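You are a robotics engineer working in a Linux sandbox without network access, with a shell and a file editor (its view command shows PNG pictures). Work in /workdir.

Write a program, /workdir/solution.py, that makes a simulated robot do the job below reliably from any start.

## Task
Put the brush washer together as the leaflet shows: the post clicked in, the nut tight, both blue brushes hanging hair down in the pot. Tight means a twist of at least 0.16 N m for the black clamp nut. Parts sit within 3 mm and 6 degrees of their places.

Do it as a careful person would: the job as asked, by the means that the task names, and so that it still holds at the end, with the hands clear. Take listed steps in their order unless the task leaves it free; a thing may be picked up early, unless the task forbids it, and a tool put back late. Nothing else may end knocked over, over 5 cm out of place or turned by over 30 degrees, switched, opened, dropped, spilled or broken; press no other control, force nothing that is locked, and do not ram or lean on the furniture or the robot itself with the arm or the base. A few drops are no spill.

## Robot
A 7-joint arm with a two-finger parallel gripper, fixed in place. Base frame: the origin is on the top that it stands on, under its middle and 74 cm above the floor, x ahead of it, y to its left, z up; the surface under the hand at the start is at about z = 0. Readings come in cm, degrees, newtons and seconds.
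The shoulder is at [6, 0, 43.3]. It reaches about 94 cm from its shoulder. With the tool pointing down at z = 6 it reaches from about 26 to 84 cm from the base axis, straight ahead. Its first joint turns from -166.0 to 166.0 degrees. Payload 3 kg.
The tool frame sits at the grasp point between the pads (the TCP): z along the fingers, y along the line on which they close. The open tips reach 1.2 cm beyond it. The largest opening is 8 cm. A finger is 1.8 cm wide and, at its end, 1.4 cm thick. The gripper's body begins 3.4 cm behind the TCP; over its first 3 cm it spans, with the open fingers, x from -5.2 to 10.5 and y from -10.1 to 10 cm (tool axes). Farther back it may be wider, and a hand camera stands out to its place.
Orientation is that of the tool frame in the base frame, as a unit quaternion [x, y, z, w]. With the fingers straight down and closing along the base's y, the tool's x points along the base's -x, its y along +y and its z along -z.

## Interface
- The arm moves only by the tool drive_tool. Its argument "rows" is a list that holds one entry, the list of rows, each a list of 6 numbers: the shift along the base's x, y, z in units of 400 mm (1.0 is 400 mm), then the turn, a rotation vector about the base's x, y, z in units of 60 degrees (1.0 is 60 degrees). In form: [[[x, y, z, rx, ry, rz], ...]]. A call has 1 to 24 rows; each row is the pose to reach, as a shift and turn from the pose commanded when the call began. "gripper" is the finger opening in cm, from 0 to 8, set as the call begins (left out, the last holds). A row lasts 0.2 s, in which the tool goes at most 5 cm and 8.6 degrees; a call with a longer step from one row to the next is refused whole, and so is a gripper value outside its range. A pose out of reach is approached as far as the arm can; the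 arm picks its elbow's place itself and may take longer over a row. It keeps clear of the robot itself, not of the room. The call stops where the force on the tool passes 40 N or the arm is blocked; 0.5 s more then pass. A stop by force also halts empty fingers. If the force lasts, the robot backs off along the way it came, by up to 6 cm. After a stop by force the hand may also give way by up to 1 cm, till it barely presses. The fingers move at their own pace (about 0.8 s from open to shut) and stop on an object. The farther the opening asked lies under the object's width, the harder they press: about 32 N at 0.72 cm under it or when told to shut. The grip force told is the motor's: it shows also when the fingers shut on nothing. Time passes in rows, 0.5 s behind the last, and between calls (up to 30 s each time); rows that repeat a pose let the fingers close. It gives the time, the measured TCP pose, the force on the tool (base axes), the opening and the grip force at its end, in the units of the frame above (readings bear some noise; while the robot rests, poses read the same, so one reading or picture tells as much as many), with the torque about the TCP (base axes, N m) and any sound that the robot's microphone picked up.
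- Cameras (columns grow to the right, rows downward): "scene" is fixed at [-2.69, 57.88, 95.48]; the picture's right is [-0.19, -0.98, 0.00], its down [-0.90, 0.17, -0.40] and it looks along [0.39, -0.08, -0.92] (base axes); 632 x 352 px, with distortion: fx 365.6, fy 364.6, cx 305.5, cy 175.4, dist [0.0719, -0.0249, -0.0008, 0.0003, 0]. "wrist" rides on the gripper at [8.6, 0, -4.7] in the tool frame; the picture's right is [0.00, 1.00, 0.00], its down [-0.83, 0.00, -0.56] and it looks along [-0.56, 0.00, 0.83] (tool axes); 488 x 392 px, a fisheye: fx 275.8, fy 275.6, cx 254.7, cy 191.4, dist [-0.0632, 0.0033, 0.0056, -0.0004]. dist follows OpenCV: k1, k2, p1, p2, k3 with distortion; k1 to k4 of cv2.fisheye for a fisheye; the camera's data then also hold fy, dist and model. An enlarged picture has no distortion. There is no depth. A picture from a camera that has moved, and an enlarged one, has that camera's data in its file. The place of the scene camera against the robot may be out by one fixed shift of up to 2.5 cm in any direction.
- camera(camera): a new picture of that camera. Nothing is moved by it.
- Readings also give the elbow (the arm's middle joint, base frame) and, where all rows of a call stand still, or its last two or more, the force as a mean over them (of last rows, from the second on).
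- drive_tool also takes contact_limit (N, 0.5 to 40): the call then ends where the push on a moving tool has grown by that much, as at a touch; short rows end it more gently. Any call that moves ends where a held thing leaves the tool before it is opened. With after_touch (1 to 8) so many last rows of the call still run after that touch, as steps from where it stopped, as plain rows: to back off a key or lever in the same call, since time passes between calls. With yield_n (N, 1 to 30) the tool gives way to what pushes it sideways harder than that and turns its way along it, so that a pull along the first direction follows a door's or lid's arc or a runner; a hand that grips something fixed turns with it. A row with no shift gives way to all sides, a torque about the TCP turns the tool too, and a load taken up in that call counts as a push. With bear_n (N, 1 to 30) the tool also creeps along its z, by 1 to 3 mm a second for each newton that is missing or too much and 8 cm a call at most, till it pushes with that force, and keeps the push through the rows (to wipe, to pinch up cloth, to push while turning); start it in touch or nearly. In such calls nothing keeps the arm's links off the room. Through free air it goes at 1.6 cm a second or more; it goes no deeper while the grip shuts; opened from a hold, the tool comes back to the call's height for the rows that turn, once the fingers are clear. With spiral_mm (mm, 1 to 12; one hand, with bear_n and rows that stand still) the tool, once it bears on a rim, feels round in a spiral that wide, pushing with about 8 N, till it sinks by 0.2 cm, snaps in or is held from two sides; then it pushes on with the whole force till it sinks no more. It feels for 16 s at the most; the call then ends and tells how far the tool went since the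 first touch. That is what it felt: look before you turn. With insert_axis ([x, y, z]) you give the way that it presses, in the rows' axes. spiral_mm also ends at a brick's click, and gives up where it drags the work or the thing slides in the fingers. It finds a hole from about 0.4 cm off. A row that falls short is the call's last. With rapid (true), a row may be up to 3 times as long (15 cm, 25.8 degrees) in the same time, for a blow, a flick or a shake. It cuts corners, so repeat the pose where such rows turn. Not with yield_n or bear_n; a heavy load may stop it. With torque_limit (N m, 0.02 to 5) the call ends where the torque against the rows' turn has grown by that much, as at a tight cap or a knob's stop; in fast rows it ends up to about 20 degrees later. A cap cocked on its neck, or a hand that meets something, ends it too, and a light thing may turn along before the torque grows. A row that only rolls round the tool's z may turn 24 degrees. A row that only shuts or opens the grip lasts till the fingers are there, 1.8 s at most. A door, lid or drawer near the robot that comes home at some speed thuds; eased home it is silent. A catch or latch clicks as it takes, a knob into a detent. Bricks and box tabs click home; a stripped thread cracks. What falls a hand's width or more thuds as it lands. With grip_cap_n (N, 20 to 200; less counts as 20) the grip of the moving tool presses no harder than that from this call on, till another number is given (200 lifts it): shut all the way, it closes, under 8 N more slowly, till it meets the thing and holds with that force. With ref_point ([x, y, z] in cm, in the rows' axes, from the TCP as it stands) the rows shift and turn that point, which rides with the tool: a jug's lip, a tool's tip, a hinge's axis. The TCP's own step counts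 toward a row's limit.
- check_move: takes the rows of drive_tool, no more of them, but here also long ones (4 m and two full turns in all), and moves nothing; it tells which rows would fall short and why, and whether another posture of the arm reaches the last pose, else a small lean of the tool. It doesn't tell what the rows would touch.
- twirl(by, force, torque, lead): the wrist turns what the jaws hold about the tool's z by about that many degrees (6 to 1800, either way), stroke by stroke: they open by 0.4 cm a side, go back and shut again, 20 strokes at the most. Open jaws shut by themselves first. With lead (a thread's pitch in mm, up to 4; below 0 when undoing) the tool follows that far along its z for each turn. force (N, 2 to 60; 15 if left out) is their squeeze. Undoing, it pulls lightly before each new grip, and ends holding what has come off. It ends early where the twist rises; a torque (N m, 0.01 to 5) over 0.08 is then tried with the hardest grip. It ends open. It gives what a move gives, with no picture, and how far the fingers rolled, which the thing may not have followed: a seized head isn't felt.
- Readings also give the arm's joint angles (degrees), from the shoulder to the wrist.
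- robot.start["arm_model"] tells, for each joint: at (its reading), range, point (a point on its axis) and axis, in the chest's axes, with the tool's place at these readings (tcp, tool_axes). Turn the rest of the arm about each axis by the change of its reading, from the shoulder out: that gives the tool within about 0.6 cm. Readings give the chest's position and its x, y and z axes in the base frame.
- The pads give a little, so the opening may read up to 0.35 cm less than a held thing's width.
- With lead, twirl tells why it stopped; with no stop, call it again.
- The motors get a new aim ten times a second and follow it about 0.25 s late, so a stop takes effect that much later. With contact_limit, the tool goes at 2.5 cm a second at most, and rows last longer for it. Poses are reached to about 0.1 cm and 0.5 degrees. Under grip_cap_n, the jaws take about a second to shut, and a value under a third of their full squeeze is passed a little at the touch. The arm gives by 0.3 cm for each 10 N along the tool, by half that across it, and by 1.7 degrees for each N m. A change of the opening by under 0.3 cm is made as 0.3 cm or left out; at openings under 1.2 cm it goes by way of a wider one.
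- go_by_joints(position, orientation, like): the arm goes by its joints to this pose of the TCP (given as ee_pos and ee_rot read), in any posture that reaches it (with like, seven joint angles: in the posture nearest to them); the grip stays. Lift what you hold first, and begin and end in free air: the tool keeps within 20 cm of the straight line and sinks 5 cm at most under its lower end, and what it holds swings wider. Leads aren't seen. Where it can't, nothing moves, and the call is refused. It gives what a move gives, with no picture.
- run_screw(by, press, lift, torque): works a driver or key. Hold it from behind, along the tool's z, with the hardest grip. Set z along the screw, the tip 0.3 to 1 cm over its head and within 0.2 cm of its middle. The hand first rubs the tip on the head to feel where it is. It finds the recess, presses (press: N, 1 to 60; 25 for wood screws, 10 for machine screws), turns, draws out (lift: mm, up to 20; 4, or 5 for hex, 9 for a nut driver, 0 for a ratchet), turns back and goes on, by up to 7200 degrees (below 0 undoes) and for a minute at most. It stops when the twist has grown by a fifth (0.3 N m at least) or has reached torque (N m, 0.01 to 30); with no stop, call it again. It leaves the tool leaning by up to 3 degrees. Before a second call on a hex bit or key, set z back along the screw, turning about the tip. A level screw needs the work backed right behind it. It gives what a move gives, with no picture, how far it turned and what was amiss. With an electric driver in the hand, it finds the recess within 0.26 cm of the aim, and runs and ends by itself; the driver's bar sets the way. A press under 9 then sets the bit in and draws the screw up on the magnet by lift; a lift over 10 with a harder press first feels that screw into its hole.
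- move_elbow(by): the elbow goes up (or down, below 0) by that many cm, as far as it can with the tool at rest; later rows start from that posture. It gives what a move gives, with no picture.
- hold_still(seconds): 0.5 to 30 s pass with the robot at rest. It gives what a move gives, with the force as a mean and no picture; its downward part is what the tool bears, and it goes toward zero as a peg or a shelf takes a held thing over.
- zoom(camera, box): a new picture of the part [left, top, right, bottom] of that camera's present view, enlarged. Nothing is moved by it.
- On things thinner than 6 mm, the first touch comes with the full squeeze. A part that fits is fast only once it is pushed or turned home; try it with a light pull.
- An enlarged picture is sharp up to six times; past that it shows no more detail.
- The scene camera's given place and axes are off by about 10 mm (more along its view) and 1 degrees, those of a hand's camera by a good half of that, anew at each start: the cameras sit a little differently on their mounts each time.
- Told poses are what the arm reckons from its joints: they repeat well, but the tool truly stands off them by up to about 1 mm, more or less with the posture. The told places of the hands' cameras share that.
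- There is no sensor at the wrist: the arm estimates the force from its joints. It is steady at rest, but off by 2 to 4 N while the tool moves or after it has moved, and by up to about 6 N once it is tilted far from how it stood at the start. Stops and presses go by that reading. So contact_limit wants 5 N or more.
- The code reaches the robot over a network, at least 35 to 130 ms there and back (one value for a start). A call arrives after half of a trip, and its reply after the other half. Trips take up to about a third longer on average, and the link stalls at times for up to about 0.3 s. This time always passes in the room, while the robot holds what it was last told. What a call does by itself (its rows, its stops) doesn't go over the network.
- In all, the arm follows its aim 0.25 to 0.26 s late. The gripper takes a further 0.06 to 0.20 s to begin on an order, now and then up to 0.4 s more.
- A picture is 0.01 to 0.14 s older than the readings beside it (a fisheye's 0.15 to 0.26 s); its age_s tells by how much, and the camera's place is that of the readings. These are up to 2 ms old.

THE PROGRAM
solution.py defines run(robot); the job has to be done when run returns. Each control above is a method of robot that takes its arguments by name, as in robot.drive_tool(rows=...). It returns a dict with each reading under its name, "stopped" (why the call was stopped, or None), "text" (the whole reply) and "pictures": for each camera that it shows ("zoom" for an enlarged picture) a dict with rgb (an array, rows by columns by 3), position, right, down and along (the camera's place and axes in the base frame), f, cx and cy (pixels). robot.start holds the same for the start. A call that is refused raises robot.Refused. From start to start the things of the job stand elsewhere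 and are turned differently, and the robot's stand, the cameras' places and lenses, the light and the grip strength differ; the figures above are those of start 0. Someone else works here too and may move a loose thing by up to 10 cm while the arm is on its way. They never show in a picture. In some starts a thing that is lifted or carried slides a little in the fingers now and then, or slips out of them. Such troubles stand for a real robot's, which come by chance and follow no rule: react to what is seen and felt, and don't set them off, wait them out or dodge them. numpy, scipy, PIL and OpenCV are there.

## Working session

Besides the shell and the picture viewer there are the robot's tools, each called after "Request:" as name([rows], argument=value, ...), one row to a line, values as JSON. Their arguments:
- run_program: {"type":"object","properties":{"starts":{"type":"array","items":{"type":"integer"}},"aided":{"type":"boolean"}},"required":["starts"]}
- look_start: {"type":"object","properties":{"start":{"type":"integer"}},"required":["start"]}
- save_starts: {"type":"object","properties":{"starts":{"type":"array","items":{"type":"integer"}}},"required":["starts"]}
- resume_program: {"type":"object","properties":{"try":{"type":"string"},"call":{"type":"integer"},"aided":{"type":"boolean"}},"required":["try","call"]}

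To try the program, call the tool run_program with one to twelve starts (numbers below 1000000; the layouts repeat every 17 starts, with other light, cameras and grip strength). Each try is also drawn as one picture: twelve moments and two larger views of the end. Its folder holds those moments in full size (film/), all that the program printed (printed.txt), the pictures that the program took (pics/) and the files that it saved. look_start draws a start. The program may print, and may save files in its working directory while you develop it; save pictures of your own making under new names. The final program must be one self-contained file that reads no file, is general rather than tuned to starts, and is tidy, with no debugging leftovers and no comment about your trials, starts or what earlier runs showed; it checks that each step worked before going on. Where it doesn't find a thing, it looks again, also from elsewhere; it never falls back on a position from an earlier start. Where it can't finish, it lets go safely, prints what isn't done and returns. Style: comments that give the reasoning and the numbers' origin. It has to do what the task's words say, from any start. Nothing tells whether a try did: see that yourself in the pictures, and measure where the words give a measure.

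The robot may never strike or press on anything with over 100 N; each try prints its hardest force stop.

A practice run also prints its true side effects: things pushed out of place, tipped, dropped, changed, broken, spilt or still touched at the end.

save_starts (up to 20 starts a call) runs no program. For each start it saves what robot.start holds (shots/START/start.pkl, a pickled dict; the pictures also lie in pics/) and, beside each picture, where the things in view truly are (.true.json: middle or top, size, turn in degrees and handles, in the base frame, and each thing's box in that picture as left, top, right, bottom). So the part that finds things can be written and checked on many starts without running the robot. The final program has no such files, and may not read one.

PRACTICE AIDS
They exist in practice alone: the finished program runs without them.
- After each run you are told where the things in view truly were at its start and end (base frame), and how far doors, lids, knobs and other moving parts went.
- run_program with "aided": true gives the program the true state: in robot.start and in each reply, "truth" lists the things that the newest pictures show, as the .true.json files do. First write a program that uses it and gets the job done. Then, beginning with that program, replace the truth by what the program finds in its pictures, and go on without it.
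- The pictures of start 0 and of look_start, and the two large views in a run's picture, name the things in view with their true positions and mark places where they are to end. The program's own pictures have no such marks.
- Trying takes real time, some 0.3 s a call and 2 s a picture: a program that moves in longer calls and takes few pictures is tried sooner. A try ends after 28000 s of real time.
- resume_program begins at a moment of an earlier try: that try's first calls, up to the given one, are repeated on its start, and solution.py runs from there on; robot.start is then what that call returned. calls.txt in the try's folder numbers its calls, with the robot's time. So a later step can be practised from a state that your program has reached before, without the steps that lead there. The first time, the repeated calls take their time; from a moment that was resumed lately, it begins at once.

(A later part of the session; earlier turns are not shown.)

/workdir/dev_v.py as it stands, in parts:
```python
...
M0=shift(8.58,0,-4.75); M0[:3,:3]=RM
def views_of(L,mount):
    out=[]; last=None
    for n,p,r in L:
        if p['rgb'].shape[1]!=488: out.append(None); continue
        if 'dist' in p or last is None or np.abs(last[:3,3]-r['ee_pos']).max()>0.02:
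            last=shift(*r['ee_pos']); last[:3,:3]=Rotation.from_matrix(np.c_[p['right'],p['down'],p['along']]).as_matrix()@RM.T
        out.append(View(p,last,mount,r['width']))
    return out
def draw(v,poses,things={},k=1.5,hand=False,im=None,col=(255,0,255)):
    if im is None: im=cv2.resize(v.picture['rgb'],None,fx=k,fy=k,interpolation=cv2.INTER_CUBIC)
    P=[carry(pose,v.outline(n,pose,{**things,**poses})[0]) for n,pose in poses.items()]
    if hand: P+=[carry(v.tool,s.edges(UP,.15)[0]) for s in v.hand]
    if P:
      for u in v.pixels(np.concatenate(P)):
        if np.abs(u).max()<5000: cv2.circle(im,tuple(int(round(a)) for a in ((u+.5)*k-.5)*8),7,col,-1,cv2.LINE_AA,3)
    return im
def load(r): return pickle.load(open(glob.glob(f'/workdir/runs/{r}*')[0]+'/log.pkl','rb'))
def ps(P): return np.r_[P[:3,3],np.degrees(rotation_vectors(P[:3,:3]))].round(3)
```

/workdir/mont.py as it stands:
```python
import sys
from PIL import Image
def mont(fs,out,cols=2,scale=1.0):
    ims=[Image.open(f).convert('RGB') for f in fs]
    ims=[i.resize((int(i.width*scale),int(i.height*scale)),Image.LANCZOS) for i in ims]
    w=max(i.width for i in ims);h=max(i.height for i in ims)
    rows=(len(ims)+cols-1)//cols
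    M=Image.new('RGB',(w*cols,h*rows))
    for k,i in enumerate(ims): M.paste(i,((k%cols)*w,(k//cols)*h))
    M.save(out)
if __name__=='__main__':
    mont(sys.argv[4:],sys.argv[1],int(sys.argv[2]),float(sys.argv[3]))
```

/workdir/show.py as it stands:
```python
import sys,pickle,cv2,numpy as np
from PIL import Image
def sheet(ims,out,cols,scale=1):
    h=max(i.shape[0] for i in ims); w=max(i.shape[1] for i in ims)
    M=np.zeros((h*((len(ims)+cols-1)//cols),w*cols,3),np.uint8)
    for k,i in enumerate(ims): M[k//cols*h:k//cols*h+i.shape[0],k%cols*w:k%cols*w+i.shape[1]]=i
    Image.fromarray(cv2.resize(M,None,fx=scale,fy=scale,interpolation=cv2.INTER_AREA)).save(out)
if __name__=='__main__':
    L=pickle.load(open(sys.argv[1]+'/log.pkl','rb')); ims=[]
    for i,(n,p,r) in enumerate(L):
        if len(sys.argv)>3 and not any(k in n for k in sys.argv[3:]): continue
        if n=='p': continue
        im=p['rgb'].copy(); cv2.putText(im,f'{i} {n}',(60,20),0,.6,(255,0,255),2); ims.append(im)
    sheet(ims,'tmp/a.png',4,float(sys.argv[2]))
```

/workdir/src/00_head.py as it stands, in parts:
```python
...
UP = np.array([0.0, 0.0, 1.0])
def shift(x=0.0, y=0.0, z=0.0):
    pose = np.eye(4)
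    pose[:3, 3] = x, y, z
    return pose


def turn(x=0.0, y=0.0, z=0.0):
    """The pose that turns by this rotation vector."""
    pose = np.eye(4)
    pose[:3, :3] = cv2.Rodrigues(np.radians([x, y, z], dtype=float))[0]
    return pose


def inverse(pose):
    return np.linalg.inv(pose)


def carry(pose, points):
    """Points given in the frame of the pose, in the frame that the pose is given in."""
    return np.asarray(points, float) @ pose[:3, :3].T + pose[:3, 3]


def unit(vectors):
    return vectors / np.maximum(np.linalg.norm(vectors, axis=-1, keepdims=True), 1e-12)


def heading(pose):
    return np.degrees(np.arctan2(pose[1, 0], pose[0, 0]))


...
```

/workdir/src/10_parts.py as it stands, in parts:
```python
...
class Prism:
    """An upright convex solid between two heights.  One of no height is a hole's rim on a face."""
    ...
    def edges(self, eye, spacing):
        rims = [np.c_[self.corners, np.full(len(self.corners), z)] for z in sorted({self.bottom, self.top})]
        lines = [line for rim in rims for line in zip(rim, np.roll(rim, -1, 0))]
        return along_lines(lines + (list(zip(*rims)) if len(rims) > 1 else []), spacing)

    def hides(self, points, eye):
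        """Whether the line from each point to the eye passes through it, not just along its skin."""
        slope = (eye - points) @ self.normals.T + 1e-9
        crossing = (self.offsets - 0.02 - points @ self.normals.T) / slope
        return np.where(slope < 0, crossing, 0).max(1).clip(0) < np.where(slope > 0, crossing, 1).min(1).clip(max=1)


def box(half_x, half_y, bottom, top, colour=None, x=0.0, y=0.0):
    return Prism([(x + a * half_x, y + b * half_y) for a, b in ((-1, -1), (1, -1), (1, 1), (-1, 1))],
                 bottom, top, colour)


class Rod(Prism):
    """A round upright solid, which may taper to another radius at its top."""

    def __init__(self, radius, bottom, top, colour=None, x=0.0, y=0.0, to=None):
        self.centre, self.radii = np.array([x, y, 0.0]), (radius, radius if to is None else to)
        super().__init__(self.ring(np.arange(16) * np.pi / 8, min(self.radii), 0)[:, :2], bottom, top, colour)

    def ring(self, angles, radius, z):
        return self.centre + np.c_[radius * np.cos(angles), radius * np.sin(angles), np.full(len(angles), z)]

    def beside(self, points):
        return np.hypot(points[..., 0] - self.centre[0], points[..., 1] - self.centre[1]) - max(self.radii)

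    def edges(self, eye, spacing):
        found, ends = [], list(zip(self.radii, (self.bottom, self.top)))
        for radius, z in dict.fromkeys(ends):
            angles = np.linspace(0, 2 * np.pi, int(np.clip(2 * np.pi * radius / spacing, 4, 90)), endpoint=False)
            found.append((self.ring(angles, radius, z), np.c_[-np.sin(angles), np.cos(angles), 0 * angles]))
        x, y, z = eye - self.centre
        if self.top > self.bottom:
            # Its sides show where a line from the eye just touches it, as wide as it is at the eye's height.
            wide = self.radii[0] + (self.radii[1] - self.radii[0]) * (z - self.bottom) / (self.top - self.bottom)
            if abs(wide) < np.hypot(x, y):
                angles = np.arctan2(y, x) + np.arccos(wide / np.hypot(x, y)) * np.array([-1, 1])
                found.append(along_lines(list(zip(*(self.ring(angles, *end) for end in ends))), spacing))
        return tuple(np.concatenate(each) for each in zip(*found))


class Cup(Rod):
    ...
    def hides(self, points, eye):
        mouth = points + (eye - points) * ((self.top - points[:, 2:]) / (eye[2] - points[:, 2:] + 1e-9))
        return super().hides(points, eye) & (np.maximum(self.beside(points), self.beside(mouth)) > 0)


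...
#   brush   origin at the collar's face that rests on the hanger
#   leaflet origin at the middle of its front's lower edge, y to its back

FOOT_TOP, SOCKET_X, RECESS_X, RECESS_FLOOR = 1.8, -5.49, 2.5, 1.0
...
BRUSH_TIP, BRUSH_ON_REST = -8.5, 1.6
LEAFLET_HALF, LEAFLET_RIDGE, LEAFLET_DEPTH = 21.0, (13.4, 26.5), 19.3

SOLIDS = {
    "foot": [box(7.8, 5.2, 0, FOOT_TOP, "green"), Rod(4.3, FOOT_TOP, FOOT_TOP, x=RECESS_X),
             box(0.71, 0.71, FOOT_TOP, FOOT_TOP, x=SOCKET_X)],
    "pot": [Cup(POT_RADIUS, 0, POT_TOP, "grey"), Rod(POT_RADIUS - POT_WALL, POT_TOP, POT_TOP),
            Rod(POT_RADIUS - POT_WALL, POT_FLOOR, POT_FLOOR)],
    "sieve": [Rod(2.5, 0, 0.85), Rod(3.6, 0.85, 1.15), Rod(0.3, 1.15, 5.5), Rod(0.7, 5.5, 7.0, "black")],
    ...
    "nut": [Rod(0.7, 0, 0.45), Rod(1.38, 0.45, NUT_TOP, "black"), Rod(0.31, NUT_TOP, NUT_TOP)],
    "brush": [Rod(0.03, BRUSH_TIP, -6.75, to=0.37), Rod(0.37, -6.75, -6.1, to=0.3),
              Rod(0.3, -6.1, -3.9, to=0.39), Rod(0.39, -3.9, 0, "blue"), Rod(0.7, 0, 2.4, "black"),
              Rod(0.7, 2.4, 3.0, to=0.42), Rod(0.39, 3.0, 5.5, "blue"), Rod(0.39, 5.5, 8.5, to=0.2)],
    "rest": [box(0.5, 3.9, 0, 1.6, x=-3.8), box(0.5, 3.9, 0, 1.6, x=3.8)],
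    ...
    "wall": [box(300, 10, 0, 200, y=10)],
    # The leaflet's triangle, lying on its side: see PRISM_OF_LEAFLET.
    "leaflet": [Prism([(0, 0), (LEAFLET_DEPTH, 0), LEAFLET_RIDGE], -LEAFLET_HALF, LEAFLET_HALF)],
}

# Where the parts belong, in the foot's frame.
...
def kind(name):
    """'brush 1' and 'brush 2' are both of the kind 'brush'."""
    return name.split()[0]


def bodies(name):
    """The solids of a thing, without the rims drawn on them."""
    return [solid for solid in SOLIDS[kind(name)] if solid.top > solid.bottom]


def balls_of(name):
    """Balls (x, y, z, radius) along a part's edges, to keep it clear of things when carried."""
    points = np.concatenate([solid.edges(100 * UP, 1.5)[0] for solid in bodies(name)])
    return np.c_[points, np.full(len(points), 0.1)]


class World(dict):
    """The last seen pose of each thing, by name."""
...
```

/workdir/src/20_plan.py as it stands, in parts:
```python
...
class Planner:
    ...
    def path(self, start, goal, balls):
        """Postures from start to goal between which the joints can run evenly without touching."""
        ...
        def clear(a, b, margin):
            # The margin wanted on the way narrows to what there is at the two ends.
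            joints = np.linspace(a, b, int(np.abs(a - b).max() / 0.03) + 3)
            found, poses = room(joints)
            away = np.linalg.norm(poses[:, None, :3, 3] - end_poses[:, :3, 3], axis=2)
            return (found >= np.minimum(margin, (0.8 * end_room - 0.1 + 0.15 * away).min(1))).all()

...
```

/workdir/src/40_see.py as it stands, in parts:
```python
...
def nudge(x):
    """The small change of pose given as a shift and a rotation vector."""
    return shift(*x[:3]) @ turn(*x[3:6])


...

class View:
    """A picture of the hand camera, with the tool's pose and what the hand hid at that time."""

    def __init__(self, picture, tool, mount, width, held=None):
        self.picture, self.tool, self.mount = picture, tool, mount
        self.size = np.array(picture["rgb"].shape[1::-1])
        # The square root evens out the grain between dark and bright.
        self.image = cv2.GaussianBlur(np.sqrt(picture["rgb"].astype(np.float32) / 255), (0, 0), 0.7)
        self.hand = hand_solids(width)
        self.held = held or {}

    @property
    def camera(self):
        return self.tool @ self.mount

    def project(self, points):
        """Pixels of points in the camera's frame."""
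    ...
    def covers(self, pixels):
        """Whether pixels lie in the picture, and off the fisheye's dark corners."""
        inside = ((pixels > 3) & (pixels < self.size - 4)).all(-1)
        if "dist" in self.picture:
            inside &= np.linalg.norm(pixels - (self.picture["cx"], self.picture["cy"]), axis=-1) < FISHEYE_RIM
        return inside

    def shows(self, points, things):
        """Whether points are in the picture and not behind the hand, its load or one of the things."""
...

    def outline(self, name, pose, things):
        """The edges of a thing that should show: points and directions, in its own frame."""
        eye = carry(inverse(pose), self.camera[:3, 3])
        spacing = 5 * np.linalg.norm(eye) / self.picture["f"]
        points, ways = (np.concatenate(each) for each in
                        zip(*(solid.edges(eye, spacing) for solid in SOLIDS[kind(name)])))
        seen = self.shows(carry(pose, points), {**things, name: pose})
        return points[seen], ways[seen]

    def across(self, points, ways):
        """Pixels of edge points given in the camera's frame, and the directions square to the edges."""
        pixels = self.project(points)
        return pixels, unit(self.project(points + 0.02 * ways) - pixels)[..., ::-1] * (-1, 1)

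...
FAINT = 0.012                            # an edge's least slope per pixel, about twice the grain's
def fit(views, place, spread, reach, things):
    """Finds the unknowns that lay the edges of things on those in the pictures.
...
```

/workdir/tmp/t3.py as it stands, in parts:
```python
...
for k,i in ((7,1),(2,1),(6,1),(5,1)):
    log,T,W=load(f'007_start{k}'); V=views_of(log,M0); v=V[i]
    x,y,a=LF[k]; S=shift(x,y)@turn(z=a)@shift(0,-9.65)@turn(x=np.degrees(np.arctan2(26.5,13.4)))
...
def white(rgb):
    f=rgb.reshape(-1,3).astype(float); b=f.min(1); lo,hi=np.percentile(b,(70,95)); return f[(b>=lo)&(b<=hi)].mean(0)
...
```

View /workdir/tmp/a.png

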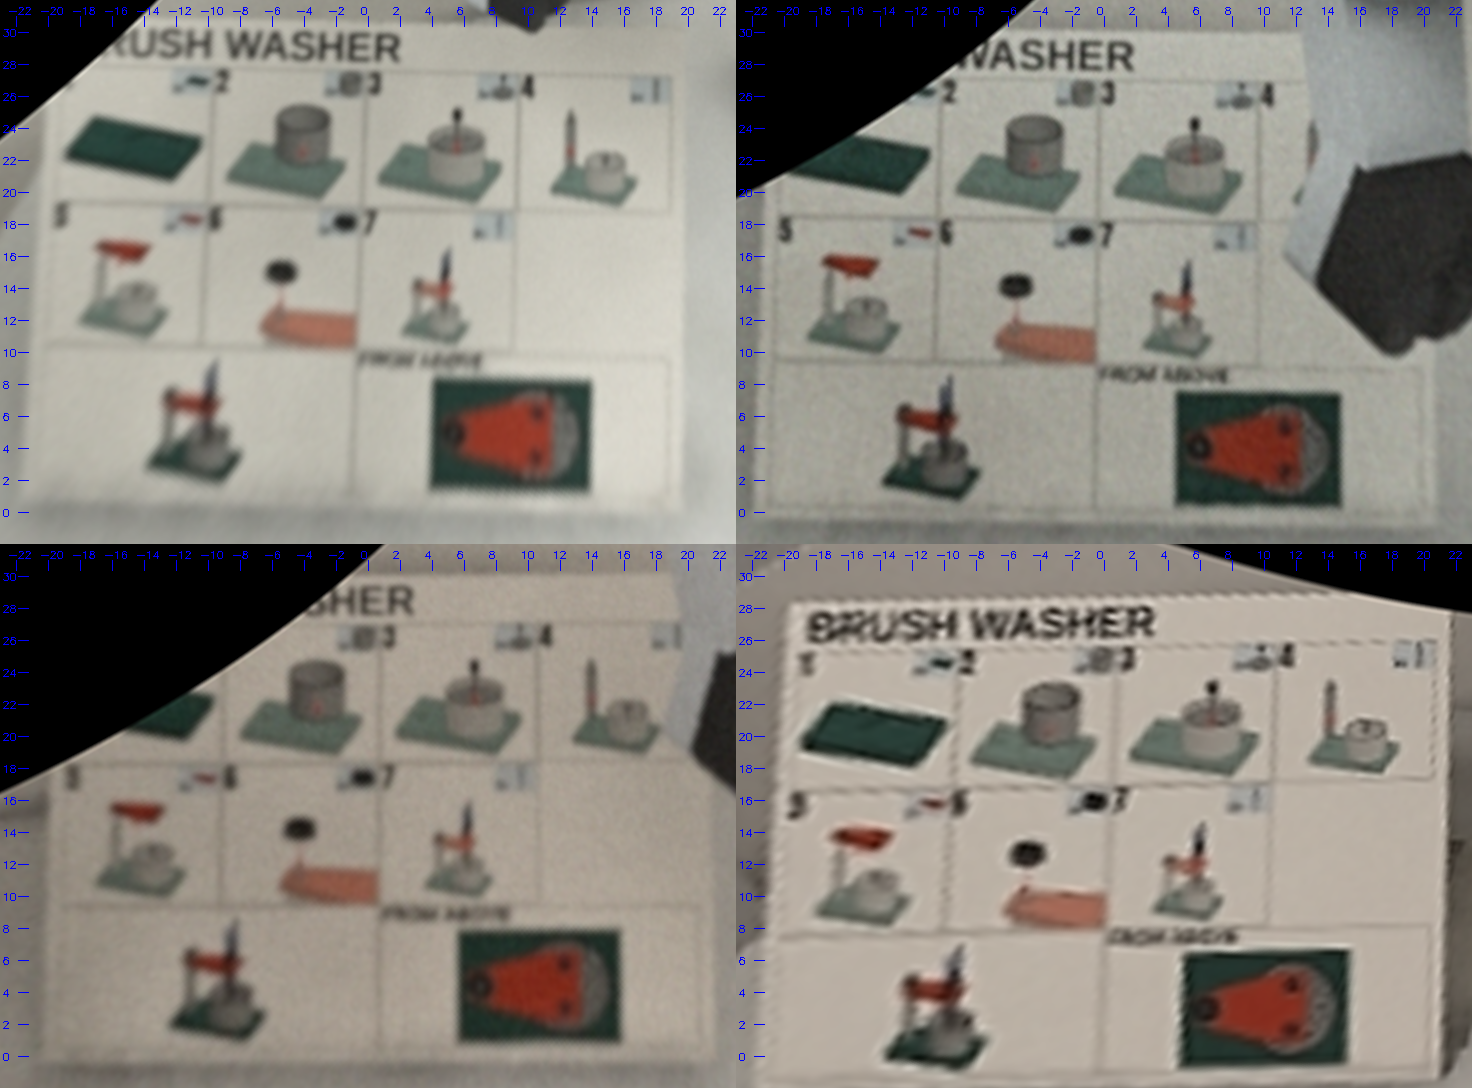

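```bash
cd /workdir && python3 - <<'E'
s=open('src/10_parts.py').read()
s=s.replace('''    # The leaflet's triangle, lying on its side: see PRISM_OF_LEAFLET.
    "leaflet": [Prism([(0, 0), (LEAFLET_DEPTH, 0), LEAFLET_RIDGE], -LEAFLET_HALF, LEAFLET_HALF)],
}
''','''    # The leaflet's page with its largest drawings, and the folded card that bears it.
    "page": [Prism([(6.6, 3.2), (12.2, 2.2), (12.2, 6.4), (6.6, 5.4)], 0, 0, "red"),
             box(5.1, 3.4, 0, 0, x=10.1, y=4.3), box(21, 14.85, 0, 0, y=14.85), box(20.3, 4.4, 0, 0, y=13.7),
             Prism([(-18.9, 21.4), (-12.2, 19.9), (-10.3, 22.3), (-16.8, 24.0)], 0, 0, "green"),
             box(1.2, 0.4, 0, 0, "red", -15.0, 15.6), box(1.3, 0.4, 0, 0, "red", -10.8, 6.0),
             box(0.8, 0.5, 0, 0, "green", 5.9, 1.6), box(0.8, 0.5, 0, 0, "green", 5.9, 7.0)],
    "leaflet": [Prism([(0, 0), (19.3, 0), (13.4, 26.5)], -21, 21)],
}
PAGE_SLOPE = turn(x=63.2)
LEAFLET_OF_PAGE = inverse(PAGE_SLOPE) @ turn(z=90) @ turn(x=90)
''')
s=s.replace('LEAFLET_HALF, LEAFLET_RIDGE, LEAFLET_DEPTH = 21.0, (13.4, 26.5), 19.3\n','')
s=s.replace("#   leaflet origin at the middle of its front's lower edge, y to its back","#   page    origin at the middle of its lower edge, y up the page")
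open('src/10_parts.py','w').write(s)
s=open('src/40_see.py').read()
s=s.replace('''        self.held = held or {}
''','''        self.held = held or {}
        self.colours = colours_of(picture["rgb"])
''')
s=s.replace('''class View:
''','''def colours_of(rgb):
    """Maps, 0 to 1, of how well each pixel has the colours of the parts.  The bare table counts as white."""
    rgb = cv2.GaussianBlur(rgb.astype(np.float32), (0, 0), 0.7)
    least = rgb.min(2)
    low, high = np.percentile(least, (70, 95))
    red, green, blue = np.moveaxis(rgb / np.maximum(rgb[(least >= low) & (least <= high)].mean(0), 1), 2, 0)
    light = (red + green + blue) / 3 + 0.02
    warm, yellow = (red - green) / light, (green - blue) / light

    def ramp(values, none, full):
        return np.clip((values - none) / (full - none), 0, 1)

    # The limits lie between what the parts, and the floor and furniture, showed under many lights.
    return {"green": ramp(warm, -0.02, -0.15) * ramp(yellow, -0.25, -0.1), "red": ramp(warm, 0.35, 0.7),
            "blue": ramp(yellow, -0.1, -0.35), "wood": ramp(yellow, 0.1, 0.17) * ramp(warm, 0.6, 0.35) * (warm > 0),
            "black": ramp(light, 0.5, 0.3) * ramp(np.hypot(warm, yellow), 0.4, 0.2),
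            "grey": ramp(np.hypot(warm, yellow), 0.25, 0.12)}


class View:
''')
s=s.replace('''    def outline(self, name, pose, things):''','''    def open_to(self, things):
        """The map of the pixels that neither the hand nor one of the things covers."""
        mask = self.covers(np.stack(np.meshgrid(*map(np.arange, self.size)), -1)).astype(np.uint8)
        for pose, solids in [(self.tool, self.hand[:-1])] + [(pose, bodies(name)) for name, pose in things.items()]:
            for solid in solids:
                pixels = self.pixels(carry(pose, solid.edges(UP, 1.0)[0]))
                cv2.fillConvexPoly(mask, cv2.convexHull(pixels.clip(-2000, 2000).astype(np.int32)), 0)
        return mask

    def edge_map(self, blur):
        """For each pixel the edge near it, as a vector of twice its angle, about 1 long if it is clear."""
        down, right = (slope - cv2.GaussianBlur(slope, (0, 0), 4) for slope in np.gradient(self.image, axis=(0, 1)))
        xx, xy, yy = (right * right).sum(2), (right * down).sum(2), (down * down).sum(2)
        doubled = np.stack([xx - yy, 2 * xy], -1) / (xx + yy + FAINT ** 2)[..., None]
        return cv2.GaussianBlur(doubled, (0, 0), blur) * np.hypot(1, 0.6 * blur)

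    def outline(self, name, pose, things):''')
open('src/40_see.py','w').write(s)
E
cat > src/45_find.py <<'E'
# ---------------------------------------------------------------- finding things

class Looks:
    """What a thing shows to an eye, in its own frame: edges, and spots of known colour."""

    def __init__(self, parts, eye, seen=None):
        """parts gives the poses of the thing's parts by name; seen tells which points nothing else hides."""
        def shown(points):
            hidden = [solid.hides(carry(inverse(pose), points), carry(inverse(pose), eye))
                      for name, pose in parts.items() for solid in bodies(name)]
            return ~np.any(hidden + [np.zeros(len(points), bool) if seen is None else ~seen(points)], 0)

        points, ways, self.spots = [], [], []
        for name, pose in parts.items():
            for solid in SOLIDS[kind(name)]:
                edge, way = solid.edges(carry(inverse(pose), eye), 0.4)
                keep = shown(carry(pose, edge))
                points.append(carry(pose, edge[keep]))
                ways.append(way[keep] @ pose[:3, :3].T)
                if solid.colour and keep.any():
                    inward = edge[keep] + 0.4 * (edge[keep].mean(0) - edge[keep])
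                    self.spots += [(solid.colour, spot) for spot in carry(pose, evenly(inward, 8))]
        self.points, self.ways = evenly(np.concatenate(points), 120), evenly(np.concatenate(ways), 120)


def evenly(items, most):
    return items[np.linspace(0, len(items), min(most, len(items)), endpoint=False).astype(int)]


def pick_out(image, pixels):
    """The image's values at the pixels, and zero outside it."""
    flat = pixels.reshape(-1, 2).astype(np.float32)
    values = [cv2.remap(image, chunk[None], None, cv2.INTER_NEAREST)[0]
              for chunk in np.array_split(flat, len(flat) // 30000 + 1)]
    return np.concatenate(values).reshape(*pixels.shape[:-1], *image.shape[2:])


def likeness(looks, poses, views, masks, grain, most=120):
    """For each pose, 0 to 1, how well the pictures show the thing there, give or take grain cm."""
    points, ways = evenly(looks.points, most), evenly(looks.ways, most)
    spots = [looks.spots[i] for i in evenly(np.arange(len(looks.spots)), most // 2)]
    edge, edge_seen, paint, paint_seen = np.zeros((4, len(poses)))
    for view, mask in zip(views, masks):
        frames = (inverse(view.camera) @ poses).astype(np.float32)
        turns, origins = frames[:, :3, :3].swapaxes(1, 2), frames[:, None, :3, 3]
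        pixels, normals = view.across(points.astype(np.float32) @ turns + origins, ways.astype(np.float32) @ turns)
        blur = 0.4 * grain * view.picture["f"] / np.median(np.linalg.norm(origins, axis=2))
        doubled, seen = pick_out(view.edge_map(max(blur, 0.8)), pixels), pick_out(mask, pixels)
        x, y = np.moveaxis(normals, -1, 0)
        edge += (seen * (doubled[..., 0] * (x * x - y * y) + doubled[..., 1] * 2 * x * y).clip(-0.3, 1)).mean(1)
        edge_seen += seen.mean(1)
        for colour, spot in spots:
            pixel = view.project(spot @ turns + origins[:, 0])
            seen = pick_out(mask, pixel) / len(spots)
            paint += seen * pick_out(view.colours[colour], pixel)
            paint_seen += seen
    # What only a part of one picture bears out counts for less than what several agree on.
    return edge.clip(0) / (edge_seen + 0.3) * (paint / (paint_seen + 0.05) if spots else 1)


def search(parts, resting, views, world, screens, middle, reach, grain, spins=True):
    """The likeliest poses and their likeness, best first, of a thing that rests on the table.

    resting is its pose on a table at height 0, but for where it stands and how it is turned."""
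    looks = Looks(parts, carry(inverse(resting), 60 * UP))
    masks = [view.open_to(screens) for view in views]
    # Only where the pictures show the colour of its first spot can that spot be.
    colour, anchor = looks.spots[0]
    anchor = carry(resting, anchor)
    steps = np.arange(-reach, reach + grain, grain)
    places = np.stack(np.meshgrid(middle[0] + steps, middle[1] + steps, anchor[2] + world.table), -1).reshape(-1, 3)
    seen, painted = np.zeros((2, len(places)))
    for view, mask in zip(views, masks):
        pixels = view.pixels(places)
        seen += pick_out(mask, pixels)
        painted += pick_out(mask * view.colours[colour], pixels)
    places = places[painted > 0.4 * np.maximum(seen, 1)]
    if not len(places):
        return np.zeros((0, 4, 4)), np.zeros(0)
    radius = np.linalg.norm((carry(resting, looks.points) - anchor)[:, :2], axis=1).mean()
    yaws = np.linspace(0, 360, int(2 * np.pi * radius / grain) if spins else 1, endpoint=False)
    turned = np.array([turn(z=yaw) @ shift(*-anchor) @ resting for yaw in yaws])
    places = evenly(places, 150000 // len(yaws))
    poses = np.repeat(turned, len(places), 0)
    poses[:, :3, 3] += np.tile(places, (len(yaws), 1))
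    poses = poses[np.argsort(-likeness(looks, poses, views, masks, grain, 14))[:2500]]
    scores = likeness(looks, poses, views, masks, grain)
    order = np.argsort(-scores)
    return poses[order], scores[order]


E
cat > tmp/t4.py <<'E'
import sys; sys.path.insert(0,'.')
from dev_v import *
import time
LF={0:(55.1,71.1,-88),1:(54.6,66.7,-88),2:(-15.6,57.9,43),5:(87.1,32.8,-136),6:(-16.8,51.4,34),7:(14.5,44.6,-12),8:(52.6,63.1,-88)}
I=np.eye(4)
def rep(n,P,S,truth,t):
    if not len(P): print('  ',n,'none'); return
    d=np.linalg.norm(P[:,:2,3]-P[0,:2,3],axis=1); far=S[d>2.5]
    e=''
    if truth is not None: e=(P[0,:2,3]-truth[:2,3]).round(1),round((heading(P[0])-heading(truth)+180)%360-180)
    print('  ',n,round(S[0],2),'next',round(far[0],2) if len(far) else None,e,round(time.time()-t,1))
for k in map(int,sys.argv[1:]):
    log,T,W=load(f'007_start{k}'); mount=M0.copy(); V=views_of(log,mount); O=[v for v,l in zip(V,log) if l[0]=='over']; w=World()
    print(k)
    t=time.time(); P,S=search({'page':I},PAGE_SLOPE,O,w,{},(0,0),120,1.0)
    rep('page',P,S,shift(*LF[k][:2])@turn(z=LF[k][2])@shift(0,-9.65) if k in LF else None,t); sc={'leaflet':P[0]@LEAFLET_OF_PAGE}
    t=time.time(); P,S=search({'foot':I},I,O,w,sc,(0,0),100,1.0); rep('foot',P,S,W['foot'],t); F=P[0]
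    for r in (1.2,.3):
        x,s=fit(V,lambda x,v:({'foot':F@nudge(x)},v.camera@nudge(x[6:])),[.5,.5,.5,.05,.05,2,.4,.4,.4,.7,.7,.7],r,{})
        F=F@nudge(x); mount[:]=mount@nudge(x[6:])
    print('   cal',round(s,2),ps(inverse(M0)@mount),ps(inverse(W['foot'])@F)); w.table=F[2,3]
    for n,rest,sp in (('hanger',I,1),('block',I,1),('brush 1',shift(z=1.6)@turn(x=90),1),('pot',I,0),('sieve',I,0),('nut',I,0)):
        t=time.time(); P,S=search({n:I},rest,O,w,sc,(0,0),100,.5,sp); rep(n,P,S,W.get(n),t)
E
python3 tmp/t4.py 0 1 2 3 4 5 6 7 8
```

```text
0
   page 0.31 next 0.14 (array([0.8, 1.3]), -1) 0.2
   foot 0.62 next 0.34 (array([-0.5,  0. ]), -1) 0.4
   cal 0.92 [-0.26  -0.206 -0.016  0.135  0.011  0.377] [-0.022  0.048 -0.095 -0.034 -0.01  -0.428]
   hanger 0.54 next 0.26 (array([-0.2, -0.4]), 0) 0.2
   block 0.51 next 0.37 (array([ 0.1, -0.2]), 174) 0.4
   brush 1 0.21 next 0.2 (array([-0.1, -0.2]), -1) 0.2
   pot 0.55 next 0.26 (array([-0.1, -0.1]), 0) 0.5
   sieve 0.27 next 0.25 (array([-75.8, -22.2]), 0) 0.2
   nut 0.54 next 0.29 (array([-0.2, -0.1]), 0) 0.1
1
   page 0.44 next 0.11 (array([ 0.3, -0.3]), -1) 0.2
   foot 0.61 next 0.36 (array([0.5, 0. ]), 4) 0.3
   cal 0.9 [-0.018 -0.249 -0.197 -0.164 -0.129  0.23 ] [ 0.02   0.017 -0.221  0.002  0.013 -0.016]
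   hanger 0.62 next 0.32 (array([ 0.1, -0.2]), 1) 0.2
   block 0.45 next 0.33 (array([ 0.1, -0.2]), 87) 0.3
   brush 1 0.22 next 0.22 (array([-0. , -0.4]), 0) 0.3
   pot 0.55 next 0.27 (array([-0.,  0.]), 0) 0.5
   sieve 0.53 next 0.25 (array([ 0.2, -0.1]), 0) 0.2
   nut 0.61 next 0.29 (array([ 0.3, -0.1]), 0) 0.1
2
   page 0.38 next 0.16 (array([-0.6, -0.7]), 1) 0.2
   foot 0.55 next 0.27 (array([ 0.4, -1.6]), -2) 0.3
   cal 0.41 [ 0.015  0.044 -0.434 -0.135 -0.148  1.006] [-0.5   -1.102  0.311  0.003  0.011 -1.948]
   hanger 0.52 next 0.22 (array([-0.2, -0.2]), -3) 0.2
   block 0.39 next 0.28 (array([ 0.1, -0.9]), 89) 0.2
   brush 1 0.15 next 0.12 (array([ 0.7, -1.1]), -1) 0.2
   pot 0.44 next 0.28 (array([ 0.2, -1.2]), 0) 0.4
   sieve 0.29 next 0.23 (array([ 0.5, -2.1]), 0) 0.2
   nut 0.49 next 0.19 (array([ 0.5, -1.1]), 0) 0.1
3
   page 0.25 next 0.11  0.3
   foot 0.6 next 0.37 (array([-0.7, -0.2]), -1) 0.4
   cal 0.95 [-0.038  0.094 -0.941  0.001  0.346 -0.187] [-0.015  0.01  -0.118 -0.007 -0.008 -0.097]
   hanger 0.61 next 0.31 (array([-0.1, -0.4]), -1) 0.3
   block 0.5 next 0.38 (array([-0. , -0.1]), -93) 0.4
   brush 1 0.23 next 0.22 (array([0.2, 0.1]), 0) 0.4
   pot 0.52 next 0.29 (array([ 0.1, -0.1]), 0) 0.9
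   sieve 0.29 next 0.26 (array([-87.6,   6.1]), 0) 0.2
   nut 0.64 next 0.24 (array([0.1, 0. ]), 0) 0.2
4
   page 0.27 next 0.18  0.2
   foot 0.63 next 0.37 (array([-0.,  0.]), 0) 0.2
   cal 0.96 [-0.142 -0.34  -0.497  0.193 -0.458  0.468] [ 0.004 -0.084 -0.074  0.006 -0.008 -0.128]
   hanger 0.54 next 0.36 (array([-0.3, -0.2]), 2) 0.2
   block 0.44 next 0.4 (array([ 0.2, -0.1]), -178) 0.3
   brush 1 0.24 next 0.24 (array([ 4.2, -2.7]), 1) 0.2
   pot 0.5 next 0.22 (array([0.2, 0.1]), 0) 0.5
   sieve 0.36 next 0.28 (array([ 0.4, -0.2]), 0) 0.2
   nut 0.6 next 0.19 (array([ 0.2, -0.1]), 0) 0.1
5
   page 0.32 next 0.15 (array([-2. ,  0.2]), 3) 0.3
   foot 0.63 next 0.31 (array([-1.2,  1.3]), 2) 0.4
   cal 0.52 [-0.495  0.128 -0.361 -0.082  0.025 -0.881] [-0.032 -1.032  0.041 -0.004 -0.003  1.735]
   hanger 0.61 next 0.34 (array([-1.3,  1.2]), 2) 0.3
   block 0.46 next 0.39 (array([-0.7,  0.6]), 90) 0.4
   brush 1 0.2 next 0.18 (array([-0.2,  0.6]), 3) 0.3
   pot 0.58 next 0.28 (array([-0.2,  0.4]), 0) 0.8
   sieve 0.31 next 0.24 (array([0.1, 1.1]), 0) 0.2
   nut 0.62 next 0.24 (array([-0.3,  1.1]), 0) 0.2
6
   page 0.36 next 0.15 (array([ 0.5, -0.1]), -2) 0.2
   foot 0.52 next 0.3 (array([ 1.1, -0.8]), -2) 0.2
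   cal 0.5 [ 0.285 -0.198  0.167  0.607 -0.392  0.773] [-0.211 -0.858 -0.968 -0.005  0.007 -1.247]
   hanger 0.54 next 0.26 (array([0.2, 0.1]), -3) 0.2
   block 0.38 next 0.25 (array([ 0. , -0.9]), 0) 0.2
   brush 1 0.12 next 0.1 (array([-70.3, -55. ]), -169) 0.2
   pot 0.43 next 0.29 (array([ 0.2, -0.6]), 0) 0.5
   sieve 0.28 next 0.22 (array([-69.3, -38.9]), 0) 0.2
   nut 0.65 next 0.26 (array([ 0.5, -0.4]), 0) 0.1
7
   page 0.4 next 0.14 (array([-0.7,  0.9]), 0) 0.3
   foot 0.58 next 0.37 (array([-1.9,  0.4]), -4) 0.3
   cal 0.34 [-0.124 -0.17   0.057  0.125 -0.255 -0.392] [-0.496 -1.562 -0.974  0.002 -0.004  0.137]
   hanger 0.56 next 0.25 (array([-1. ,  0.1]), -2) 0.3
   block 0.39 next 0.18 (array([-1. , -0.2]), 89) 0.3
   brush 1 0.09 next 0.04 (array([1.5, 0.7]), -175) 0.2
   pot 0.46 next 0.24 (array([-1.1,  0. ]), 0) 0.8
   sieve 0.29 next 0.21 (array([-1. ,  0.3]), 0) 0.2
   nut 0.5 next 0.19 (array([-1.1,  0.3]), 0) 0.2
8
   page 0.28 next 0.1 (array([1.3, 0.3]), -1) 0.2
   foot 0.63 next 0.3 (array([ 0.2, -0.2]), 0) 0.4
   cal 0.89 [ 0.185 -0.164  0.565 -0.211  0.161  0.196] [ 0.024 -0.047 -0.095  0.021 -0.009  0.206]
   hanger 0.58 next 0.31 (array([ 0.3, -0.7]), -3) 0.2
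   block 0.42 next 0.34 (array([0., 0.]), -180) 0.3
   brush 1 0.18 next 0.17 (array([-0.2,  0. ]), -3) 0.2
   pot 0.55 next 0.28 (array([ 0.1, -0.1]), 0) 0.5
   sieve 0.27 next 0.26 (array([-0.,  0.]), 0) 0.2
   nut 0.54 next 0.2 (array([-0. ,  0.1]), 0) 0.1
```

```bash
cd /workdir && python3 - <<'E'
s=open('src/10_parts.py').read()
s=s.replace('''    """A round upright solid, which may taper to another radius at its top."""
''','''    """A round upright solid.  One that runs on smoothly to a given radius at its top shows no rims."""
''')
s=s.replace('''        self.centre, self.radii = np.array([x, y, 0.0]), (radius, radius if to is None else to)
''','''        self.centre, self.radii = np.array([x, y, 0.0]), (radius, to or radius)
        self.smooth = to is not None
''')
s=s.replace('''        found, ends = [], list(zip(self.radii, (self.bottom, self.top)))
        for radius, z in dict.fromkeys(ends):''','''        found, ends = [np.zeros((2, 0, 3))], list(zip(self.radii, (self.bottom, self.top)))
        for radius, z in () if self.smooth else dict.fromkeys(ends):''')
s=s.replace('''Rod(0.39, 3.0, 5.5, "blue"), Rod(0.39, 5.5, 8.5, to=0.2)],''','''Rod(0.39, 3.0, 5.5, "blue", to=0.39), Rod(0.39, 5.5, 8.5, to=0.2)],''')
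open('src/10_parts.py','w').write(s)
s=open('src/45_find.py').read()
s+='''def calibrate(views, foot, world):
    """The camera's true place on the hand, and the foot's pose, from pictures of the foot from many sides."""
    corners = np.c_[SOLIDS["foot"][0].corners, np.full(4, FOOT_TOP)]
    # The foot lies flat, on a table near height zero; the camera is off by about 0.5 cm and 0.7 degrees.
    spread = np.array([2, 2, 0.15, 0.03, 0.03, 4, 0.5, 0.5, 0.5, 0.7, 0.7, 0.7])
    sightings = []
    for view in views:
        poses, scores = search({"foot": np.eye(4)}, np.eye(4), [view], world, {}, foot[:2, 3], 10, 0.5)
        alike = np.flatnonzero((poses[:, :3, 0] @ foot[:3, 0] > 0.95) & (scores > 0.2))
        if len(alike):
            pose = poses[alike[0]]
            x, _ = fit([view], lambda x, v: ({"foot": pose @ nudge(x)}, v.camera), [1, 1, 1, 1, 1, 2], 0.6, {})
            sightings.append((view, view.pixels(carry(pose @ nudge(x), corners))))

    def misses(x):
        pose, slip = foot @ nudge(x * spread), nudge((x * spread)[6:])
        return np.concatenate([x] + [(view.project(carry(inverse(view.camera @ slip) @ pose, corners)) - pixels).ravel()
                                     for view, pixels in sightings])

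    x = least_squares(misses, np.zeros(12), loss="soft_l1").x * spread
    foot, slip = foot @ nudge(x), nudge(x[6:])
    x, share = fit(views, lambda x, v: ({"foot": foot @ nudge(x)}, v.camera @ slip @ nudge(x[6:])), spread, 0.2, {})
    return views[0].mount @ slip @ nudge(x[6:]), foot @ nudge(x), share


'''
open('src/45_find.py','w').write(s)
s=open('tmp/t4.py').read()
a=s.index('    for r in (1.2'); b=s.index("    print('   cal'")
s=s[:a]+"    m,F,s=calibrate(V,F,w); mount[:]=m; sc['foot']=F; sc['robot']=I\n"+s[b:]
s=s.replace("('pot',I,0),('sieve',I,0),('nut',I,0)","('brush 2',shift(z=1.6)@turn(x=90),1),('pot',I,0),('nut',I,0),('sieve',I,0)")
s=s.replace("rest,O,w,sc,(0,0),100,.5,sp); rep(n,P,S,W.get(n),t)","rest,V,w,sc,(0,0),100,.5,sp); rep(n,P,S,W.get(n),t); sc[n]=P[0]\n        if n=='block': sc['post']=P[0]@shift(z=2)")
open('tmp/t4.py','w').write(s)
E
python3 tmp/t4.py 0 1 2 3 4 5 6 7 8 | grep -v -e page -e '  foot' | sed 's/array//'
```

```text
0
   cal 0.92 [-0.266 -0.193 -0.027  0.148  0.021  0.378] [-0.023  0.046 -0.085 -0.007 -0.003 -0.432]
   hanger 0.53 next 0.29 (([-0.2,  0.1]), 0) 0.6
   block 0.5 next 0.37 (([-0.3,  0. ]), 2) 1.2
   brush 1 0.4 next 0.35 (([4.9, 0.3]), -1) 0.5Traceback (most recent call last):
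  File "/workdir/tmp/t4.py", line 21, in <module>
    t=time.time(); P,S=search({n:I},rest,V,w,sc,(0,0),100,.5,sp); rep(n,P,S,W.get(n),t); sc[n]=P[0]
                       ~~~~~~^^^^^^^^^^^^^^^^^^^^^^^^^^^^^^^^^^^
  File "/workdir/src/45_find.py", line 66, in search
    masks = [view.open_to(screens) for view in views]
             ~~~~~~~~~~~~^^^^^^^^^
  File "/workdir/src/40_see.py", line 89, in open_to
    cv2.fillConvexPoly(mask, cv2.convexHull(pixels.clip(-2000, 2000).astype(np.int32)), 0)
    ~~~~~~~~~~~~~~~~~~^^^^^^^^^^^^^^^^^^^^^^^^^^^^^^^^^^^^^^^^^^^^^^^^^^^^^^^^^^^^^^^^^^^^
cv2.error: OpenCV(4.12.0) /io/opencv/modules/imgproc/src/drawing.cpp:2404: error: (-215:Assertion failed) points.checkVector(2, CV_32S) >= 0 in function 'fillConvexPoly'
```

```bash
cd /workdir && python3 - <<'E'
s=open('src/40_see.py').read()
a=s.index('    def open_to'); b=s.index('    def edge_map')
s=s[:a]+'''    def open_to(self, things):
        """The map of a fisheye's pixels that neither the hand nor one of the things covers."""
        lens = self.picture
        columns, rows = (np.linspace(1, side - 2, side // 3) for side in self.size)
        bent = (np.stack(np.meshgrid(columns, rows), -1).reshape(-1, 2) - (lens["cx"], lens["cy"])) / lens["f"]
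        angle = wanted = np.linalg.norm(bent, axis=1, keepdims=True)
        for _ in range(6):
            angle = wanted / np.polyval([*lens["dist"][::-1], 1], angle ** 2)
        far = carry(self.camera, 300 * np.c_[np.sin(angle) * unit(bent), np.cos(angle)])
        mask = self.shows(far, things).reshape(len(rows), len(columns)).astype(np.uint8)
        return cv2.resize(mask, tuple(self.size), interpolation=cv2.INTER_NEAREST)

'''+s[b:]
open('src/40_see.py','w').write(s)
s=open('src/10_parts.py').read()
s=s.replace('''    points = np.concatenate([solid.edges(100 * UP, 1.5)[0] for solid in bodies(name)])
    return np.c_[points, np.full(len(points), 0.1)]''','''    points = evenly(np.concatenate([Prism.edges(solid, UP, 1.0)[0] for solid in bodies(name)]), 70)
    return np.c_[points, np.full(len(points), 0.1)]''')
open('src/10_parts.py','w').write(s)
s=open('src/45_find.py').read()
a=s.index('def evenly'); b=s.index('def pick_out'); ev=s[a:b]; s=s[:a]+s[b:]
open('src/45_find.py','w').write(s)
s=open('src/00_head.py').read()
s=s.replace('def heading(pose)',ev+'def heading(pose)')
open('src/00_head.py','w').write(s)
E
python3 tmp/t4.py 0 1 2 3 4 5 6 7 8 | grep -v -e page -e '  foot' | sed 's/array//'
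```

```text
0
   cal 0.92 [-0.266 -0.193 -0.027  0.148  0.021  0.378] [-0.023  0.046 -0.085 -0.007 -0.003 -0.432]
   hanger 0.53 next 0.29 (([-0.2,  0.1]), 0) 0.8
   block 0.5 next 0.37 (([-0.3,  0. ]), 2) 1.3
   brush 1 0.39 next 0.34 (([4.9, 0.3]), -1) 0.8
   brush 2 0.41 next 0.33 (([ 0.1, -0.8]), -1) 0.9
   pot 0.56 next 0.24 (([-0.1, -0.1]), 0) 2.3
   nut 0.59 next 0.27 (([-0.2, -0.1]), 0) 1.2
   sieve 0.39 next 0.24 (([ 0.2, -0.2]), 0) 1.3
1
   cal 0.92 [-0.018 -0.222 -0.23  -0.146 -0.129  0.243] [ 0.022  0.019 -0.189  0.002  0.002 -0.065]
   hanger 0.56 next 0.36 (([ 0.1, -0.2]), 1) 0.8
   block 0.45 next 0.34 (([ 0.2, -0.1]), -86) 1.0
   brush 1 0.42 next 0.38 (([ 5. , -0.4]), 0) 0.8
   brush 2 0.41 next 0.38 (([ 0.2, -0.4]), 0) 0.9
   pot 0.54 next 0.25 (([-0.,  0.]), 0) 2.1
   nut 0.64 next 0.19 (([ 0.3, -0.1]), 0) 1.2
   sieve 0.49 next 0.21 (([ 0.2, -0.1]), 0) 1.4
2
   cal 0.94 [ 0.316  0.304  0.094 -0.729  0.148 -0.013] [ 0.034  0.038 -0.107 -0.005  0.004 -0.303]
   hanger 0.63 next 0.33 (([ 0.3, -0.3]), 3) 0.8
   block 0.48 next 0.31 (([0.1, 0.1]), 89) 0.8
   brush 1 0.47 next 0.43 (([-1.8,  4.5]), 1) 0.8
   brush 2 0.43 next 0.38 (([ 2.7, -3.9]), 1) 0.9
   pot 0.54 next 0.28 (([0.2, 0.3]), 0) 1.9
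   nut 0.72 next 0.21 (([-0. , -0.1]), 0) 0.9
   sieve 0.42 next 0.11 (([-0. , -0.1]), 0) 1.0
3
   cal 0.95 [-0.039  0.113 -0.962  0.018  0.341 -0.19 ] [-0.012  0.006 -0.099 -0.002 -0.004 -0.105]
   hanger 0.67 next 0.35 (([-0.1, -0.4]), -1) 0.9
   block 0.53 next 0.38 (([ 0.1, -0.1]), 87) 3.4
   brush 1 0.38 next 0.37 (([ 0.7, -5. ]), 1) 0.9
   brush 2 0.37 next 0.34 (([-0.8,  4.7]), 1) 1.1
   pot 0.54 next 0.28 (([ 0.1, -0.1]), 0) 2.7
   nut 0.68 next 0.28 (([0.1, 0. ]), 0) 1.3
   sieve 0.29 next 0.25 (([-0.1,  0.1]), 0) 1.5
4
   cal 0.95 [-0.146 -0.33  -0.516  0.197 -0.458  0.47 ] [ 0.003 -0.088 -0.057  0.001 -0.006 -0.134]
   hanger 0.63 next 0.37 (([-0.3, -0.2]), 2) 0.8
   block 0.47 next 0.42 (([-0.1,  0. ]), -88) 2.5
   brush 1 0.45 next 0.4 (([ 0.1, -0.2]), -1) 0.7
   brush 2 0.41 next 0.4 (([-4. ,  2.3]), -1) 0.9
   pot 0.5 next 0.29 (([0.2, 0.1]), 0) 2.2
   nut 0.63 next 0.25 (([ 0.2, -0.1]), 0) 1.2
   sieve 0.42 next 0.22 (([ 0.4, -0.2]), 0) 1.3
5
   cal 0.95 [-0.294 -0.154 -0.573 -0.499 -0.926  0.19 ] [-0.011 -0.029  0.043  0.009  0.003  0.282]
   hanger 0.7 next 0.37 (([-0.3,  0.2]), 2) 0.9
   block 0.51 next 0.39 (([ 0., -0.]), -90) 1.3
   brush 1 0.37 next 0.36 (([ 4.3, -2.4]), 1) 0.9
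   brush 2 0.47 next 0.36 (([ 0.1, -0.2]), 1) 1.0
   pot 0.59 next 0.26 (([-0.2, -0.1]), 0) 2.7
   nut 0.7 next 0.27 (([0.2, 0.1]), 0) 1.4
   sieve 0.37 next 0.21 (([0.1, 0.1]), 0) 1.5
6
   cal 0.91 [-0.06   0.224 -0.571  0.331  0.688  0.008] [-0.115  0.057 -0.097 -0.001  0.004 -0.039]
   hanger 0.63 next 0.28 (([0.2, 0.1]), -3) 0.8
   block 0.47 next 0.34 (([-0.1, -0.1]), -90) 0.8
   brush 1 0.35 next 0.33 (([3.1, 0.6]), 179) 0.8
   brush 2 0.34 next 0.33 (([ 1.4, -4.4]), -1) 0.9
   pot 0.54 next 0.27 (([ 0.2, -0.1]), 0) 2.0
   nut 0.72 next 0.35 (([-0. ,  0.1]), 0) 0.9
   sieve 0.37 next 0.09 (([0.2, 0.1]), 0) 0.9
7
   cal 0.92 [-0.603  0.404 -1.27  -0.218 -0.425 -0.44 ] [-0.074  0.035 -0.14   0.003 -0.005 -0.106]
   hanger 0.64 next 0.28 (([0. , 0.1]), -2) 0.9
   block 0.45 next 0.27 (([-0.4, -0.2]), -91) 0.9
   brush 1 0.33 next 0.28 (([0.1, 0.2]), -1) 0.9
   brush 2 0.27 next 0.24 (([0.2, 0. ]), -1) 1.1
   pot 0.52 next 0.19 (([-0.1,  0. ]), 0) 2.6
   nut 0.66 next 0.13 (([-0.1, -0.2]), 0) 1.1
   sieve 0.32 next 0.08 (([-0. , -0.2]), 0) 1.1
8
   cal 0.87 [ 0.184 -0.158  0.554 -0.216  0.159  0.189] [ 0.022 -0.043 -0.081  0.004 -0.002  0.197]
   hanger 0.69 next 0.31 (([ 0.3, -0.2]), -3) 0.8
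   block 0.51 next 0.34 (([0., 0.]), -180) 1.2
   brush 1 0.37 next 0.36 (([-0.1,  0. ]), -2) 0.8
   brush 2 0.36 next 0.3 (([-0.1, -0.2]), -2) 0.9
   pot 0.54 next 0.22 (([ 0.1, -0.1]), 0) 2.2
   nut 0.33 next 0.3 (([0.5, 0.1]), 0) 1.2
   sieve 0.32 next 0.21 (([-0.,  0.]), 0) 1.2
```

```bash
cd /workdir && python3 - <<'E'
s=open('src/10_parts.py').read()
s=s.replace('Rod(0.03, BRUSH_TIP, -6.75, to=0.37), Rod(0.37, -6.75, -6.1, to=0.3),','Rod(0.03, BRUSH_TIP, -6.75, to=0.37), Rod(0.37, -6.75, -6.1, to=0.3),')
a=s.index('    "brush": ['); b=s.index('    "rest"')
s=s[:a]+'''    "brush": [Rod(0.7, 0, 2.4, "black"), Rod(0.7, 2.4, 3.0, to=0.42), Rod(0.39, 3.0, 5.5, "blue", to=0.39),
              Rod(0.39, 5.5, 8.4, "blue", to=0.2), Rod(0.39, -3.9, 0, "blue"), Rod(0.3, -6.1, -3.9, to=0.39),
              Rod(0.37, -6.75, -6.1, "brown", to=0.3), Rod(0.03, BRUSH_TIP, -6.75, "brown", to=0.37)],
'''+s[b:]
open('src/10_parts.py','w').write(s)
s=open('src/40_see.py').read()
s=s.replace('''            "grey": ramp''','''            "brown": ramp(warm, 0.08, 0.25), "grey": ramp''')
open('src/40_see.py','w').write(s)
s=open('tmp/t4.py').read()
s=s.replace("print('  ',n,round(S[0],2),'next',round(far[0],2) if len(far) else None,","print('  ',n,round(S[0],2),'next',(round(far[0],2),P[d>2.5][0,:2,3].round()) if len(far) else None,")
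s+="    sheet([draw(v,{n:p for n,p in sc.items() if n!='robot'},k=1) for v in V],f'tmp/s{k}.png',4)\n"
open('tmp/t4.py','w').write(s)
E
python3 tmp/t4.py 3 6 7 8 | grep -v -e page -e '  foot' -e hanger -e pot | sed 's/array//g'; python3 mont.py tmp/a.png 1 1 tmp/s3.png tmp/s8.png
```

```text
3
   cal 0.95 [-0.039  0.113 -0.962  0.018  0.341 -0.19 ] [-0.012  0.006 -0.099 -0.002 -0.004 -0.105]
   block 0.53 next (np.float64(0.38), ([ 15., -41.])) (([ 0.1, -0.1]), 87) 3.2
   brush 1 0.31 next (np.float64(0.24), ([45.,  2.])) (([ 0., -0.]), -2) 3.2
   brush 2 0.28 next (np.float64(0.16), ([45.,  7.])) (([ 0. , -0.3]), -2) 3.5
   nut 0.68 next (np.float64(0.28), ([ 10., -14.])) (([0.1, 0. ]), 0) 1.2
   sieve 0.29 next (np.float64(0.25), ([ 15., -40.])) (([-0.1,  0.1]), 0) 1.4
6
   cal 0.91 [-0.06   0.224 -0.571  0.331  0.688  0.008] [-0.115  0.057 -0.097 -0.001  0.004 -0.039]
   block 0.47 next (np.float64(0.34), ([35., 70.])) (([-0.1, -0.1]), -90) 0.7
   brush 1 0.29 next (np.float64(0.24), ([35., 75.])) (([0.3, 0.2]), -1) 1.1
   brush 2 0.24 next (np.float64(0.18), ([38., 75.])) (([0.4, 0. ]), -1) 1.2
   nut 0.72 next (np.float64(0.35), ([ 71., 100.])) (([-0. ,  0.1]), 0) 0.9
   sieve 0.37 next (np.float64(0.09), ([59., 98.])) (([0.2, 0.1]), 0) 0.9
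7
   cal 0.92 [-0.603  0.404 -1.27  -0.218 -0.425 -0.44 ] [-0.074  0.035 -0.14   0.003 -0.005 -0.106]
   block 0.45 next (np.float64(0.27), ([72., 38.])) (([-0.4, -0.2]), -91) 0.8
   brush 1 0.24 next (np.float64(0.21), ([72., 41.])) (([0.1, 0.1]), -1) 1.0
   brush 2 0.21 next (np.float64(0.15), ([75., 41.])) (([0.2, 0.4]), -1) 1.2
   nut 0.66 next (np.float64(0.13), ([74., 42.])) (([-0.1, -0.2]), 0) 1.1
   sieve 0.32 next (np.float64(0.08), ([ 10., -11.])) (([-0. , -0.2]), 0) 1.1
8
   cal 0.87 [ 0.184 -0.158  0.554 -0.216  0.159  0.189] [ 0.022 -0.043 -0.081  0.004 -0.002  0.197]
   block 0.51 next (np.float64(0.34), ([32., 31.])) (([0., 0.]), -180) 1.1
   brush 1 0.21 next (np.float64(0.21), ([31., 27.])) (([ 0.1, -0.3]), 3) 3.1
   brush 2 0.19 next (np.float64(0.19), ([34., 32.])) (([ 1.1, -3.4]), 179) 3.2
   nut 0.33 next (np.float64(0.3), ([37., 49.])) (([0.5, 0.1]), 0) 1.1
   sieve 0.32 next (np.float64(0.21), ([ 44., -24.])) (([-0.,  0.]), 0) 1.2
```

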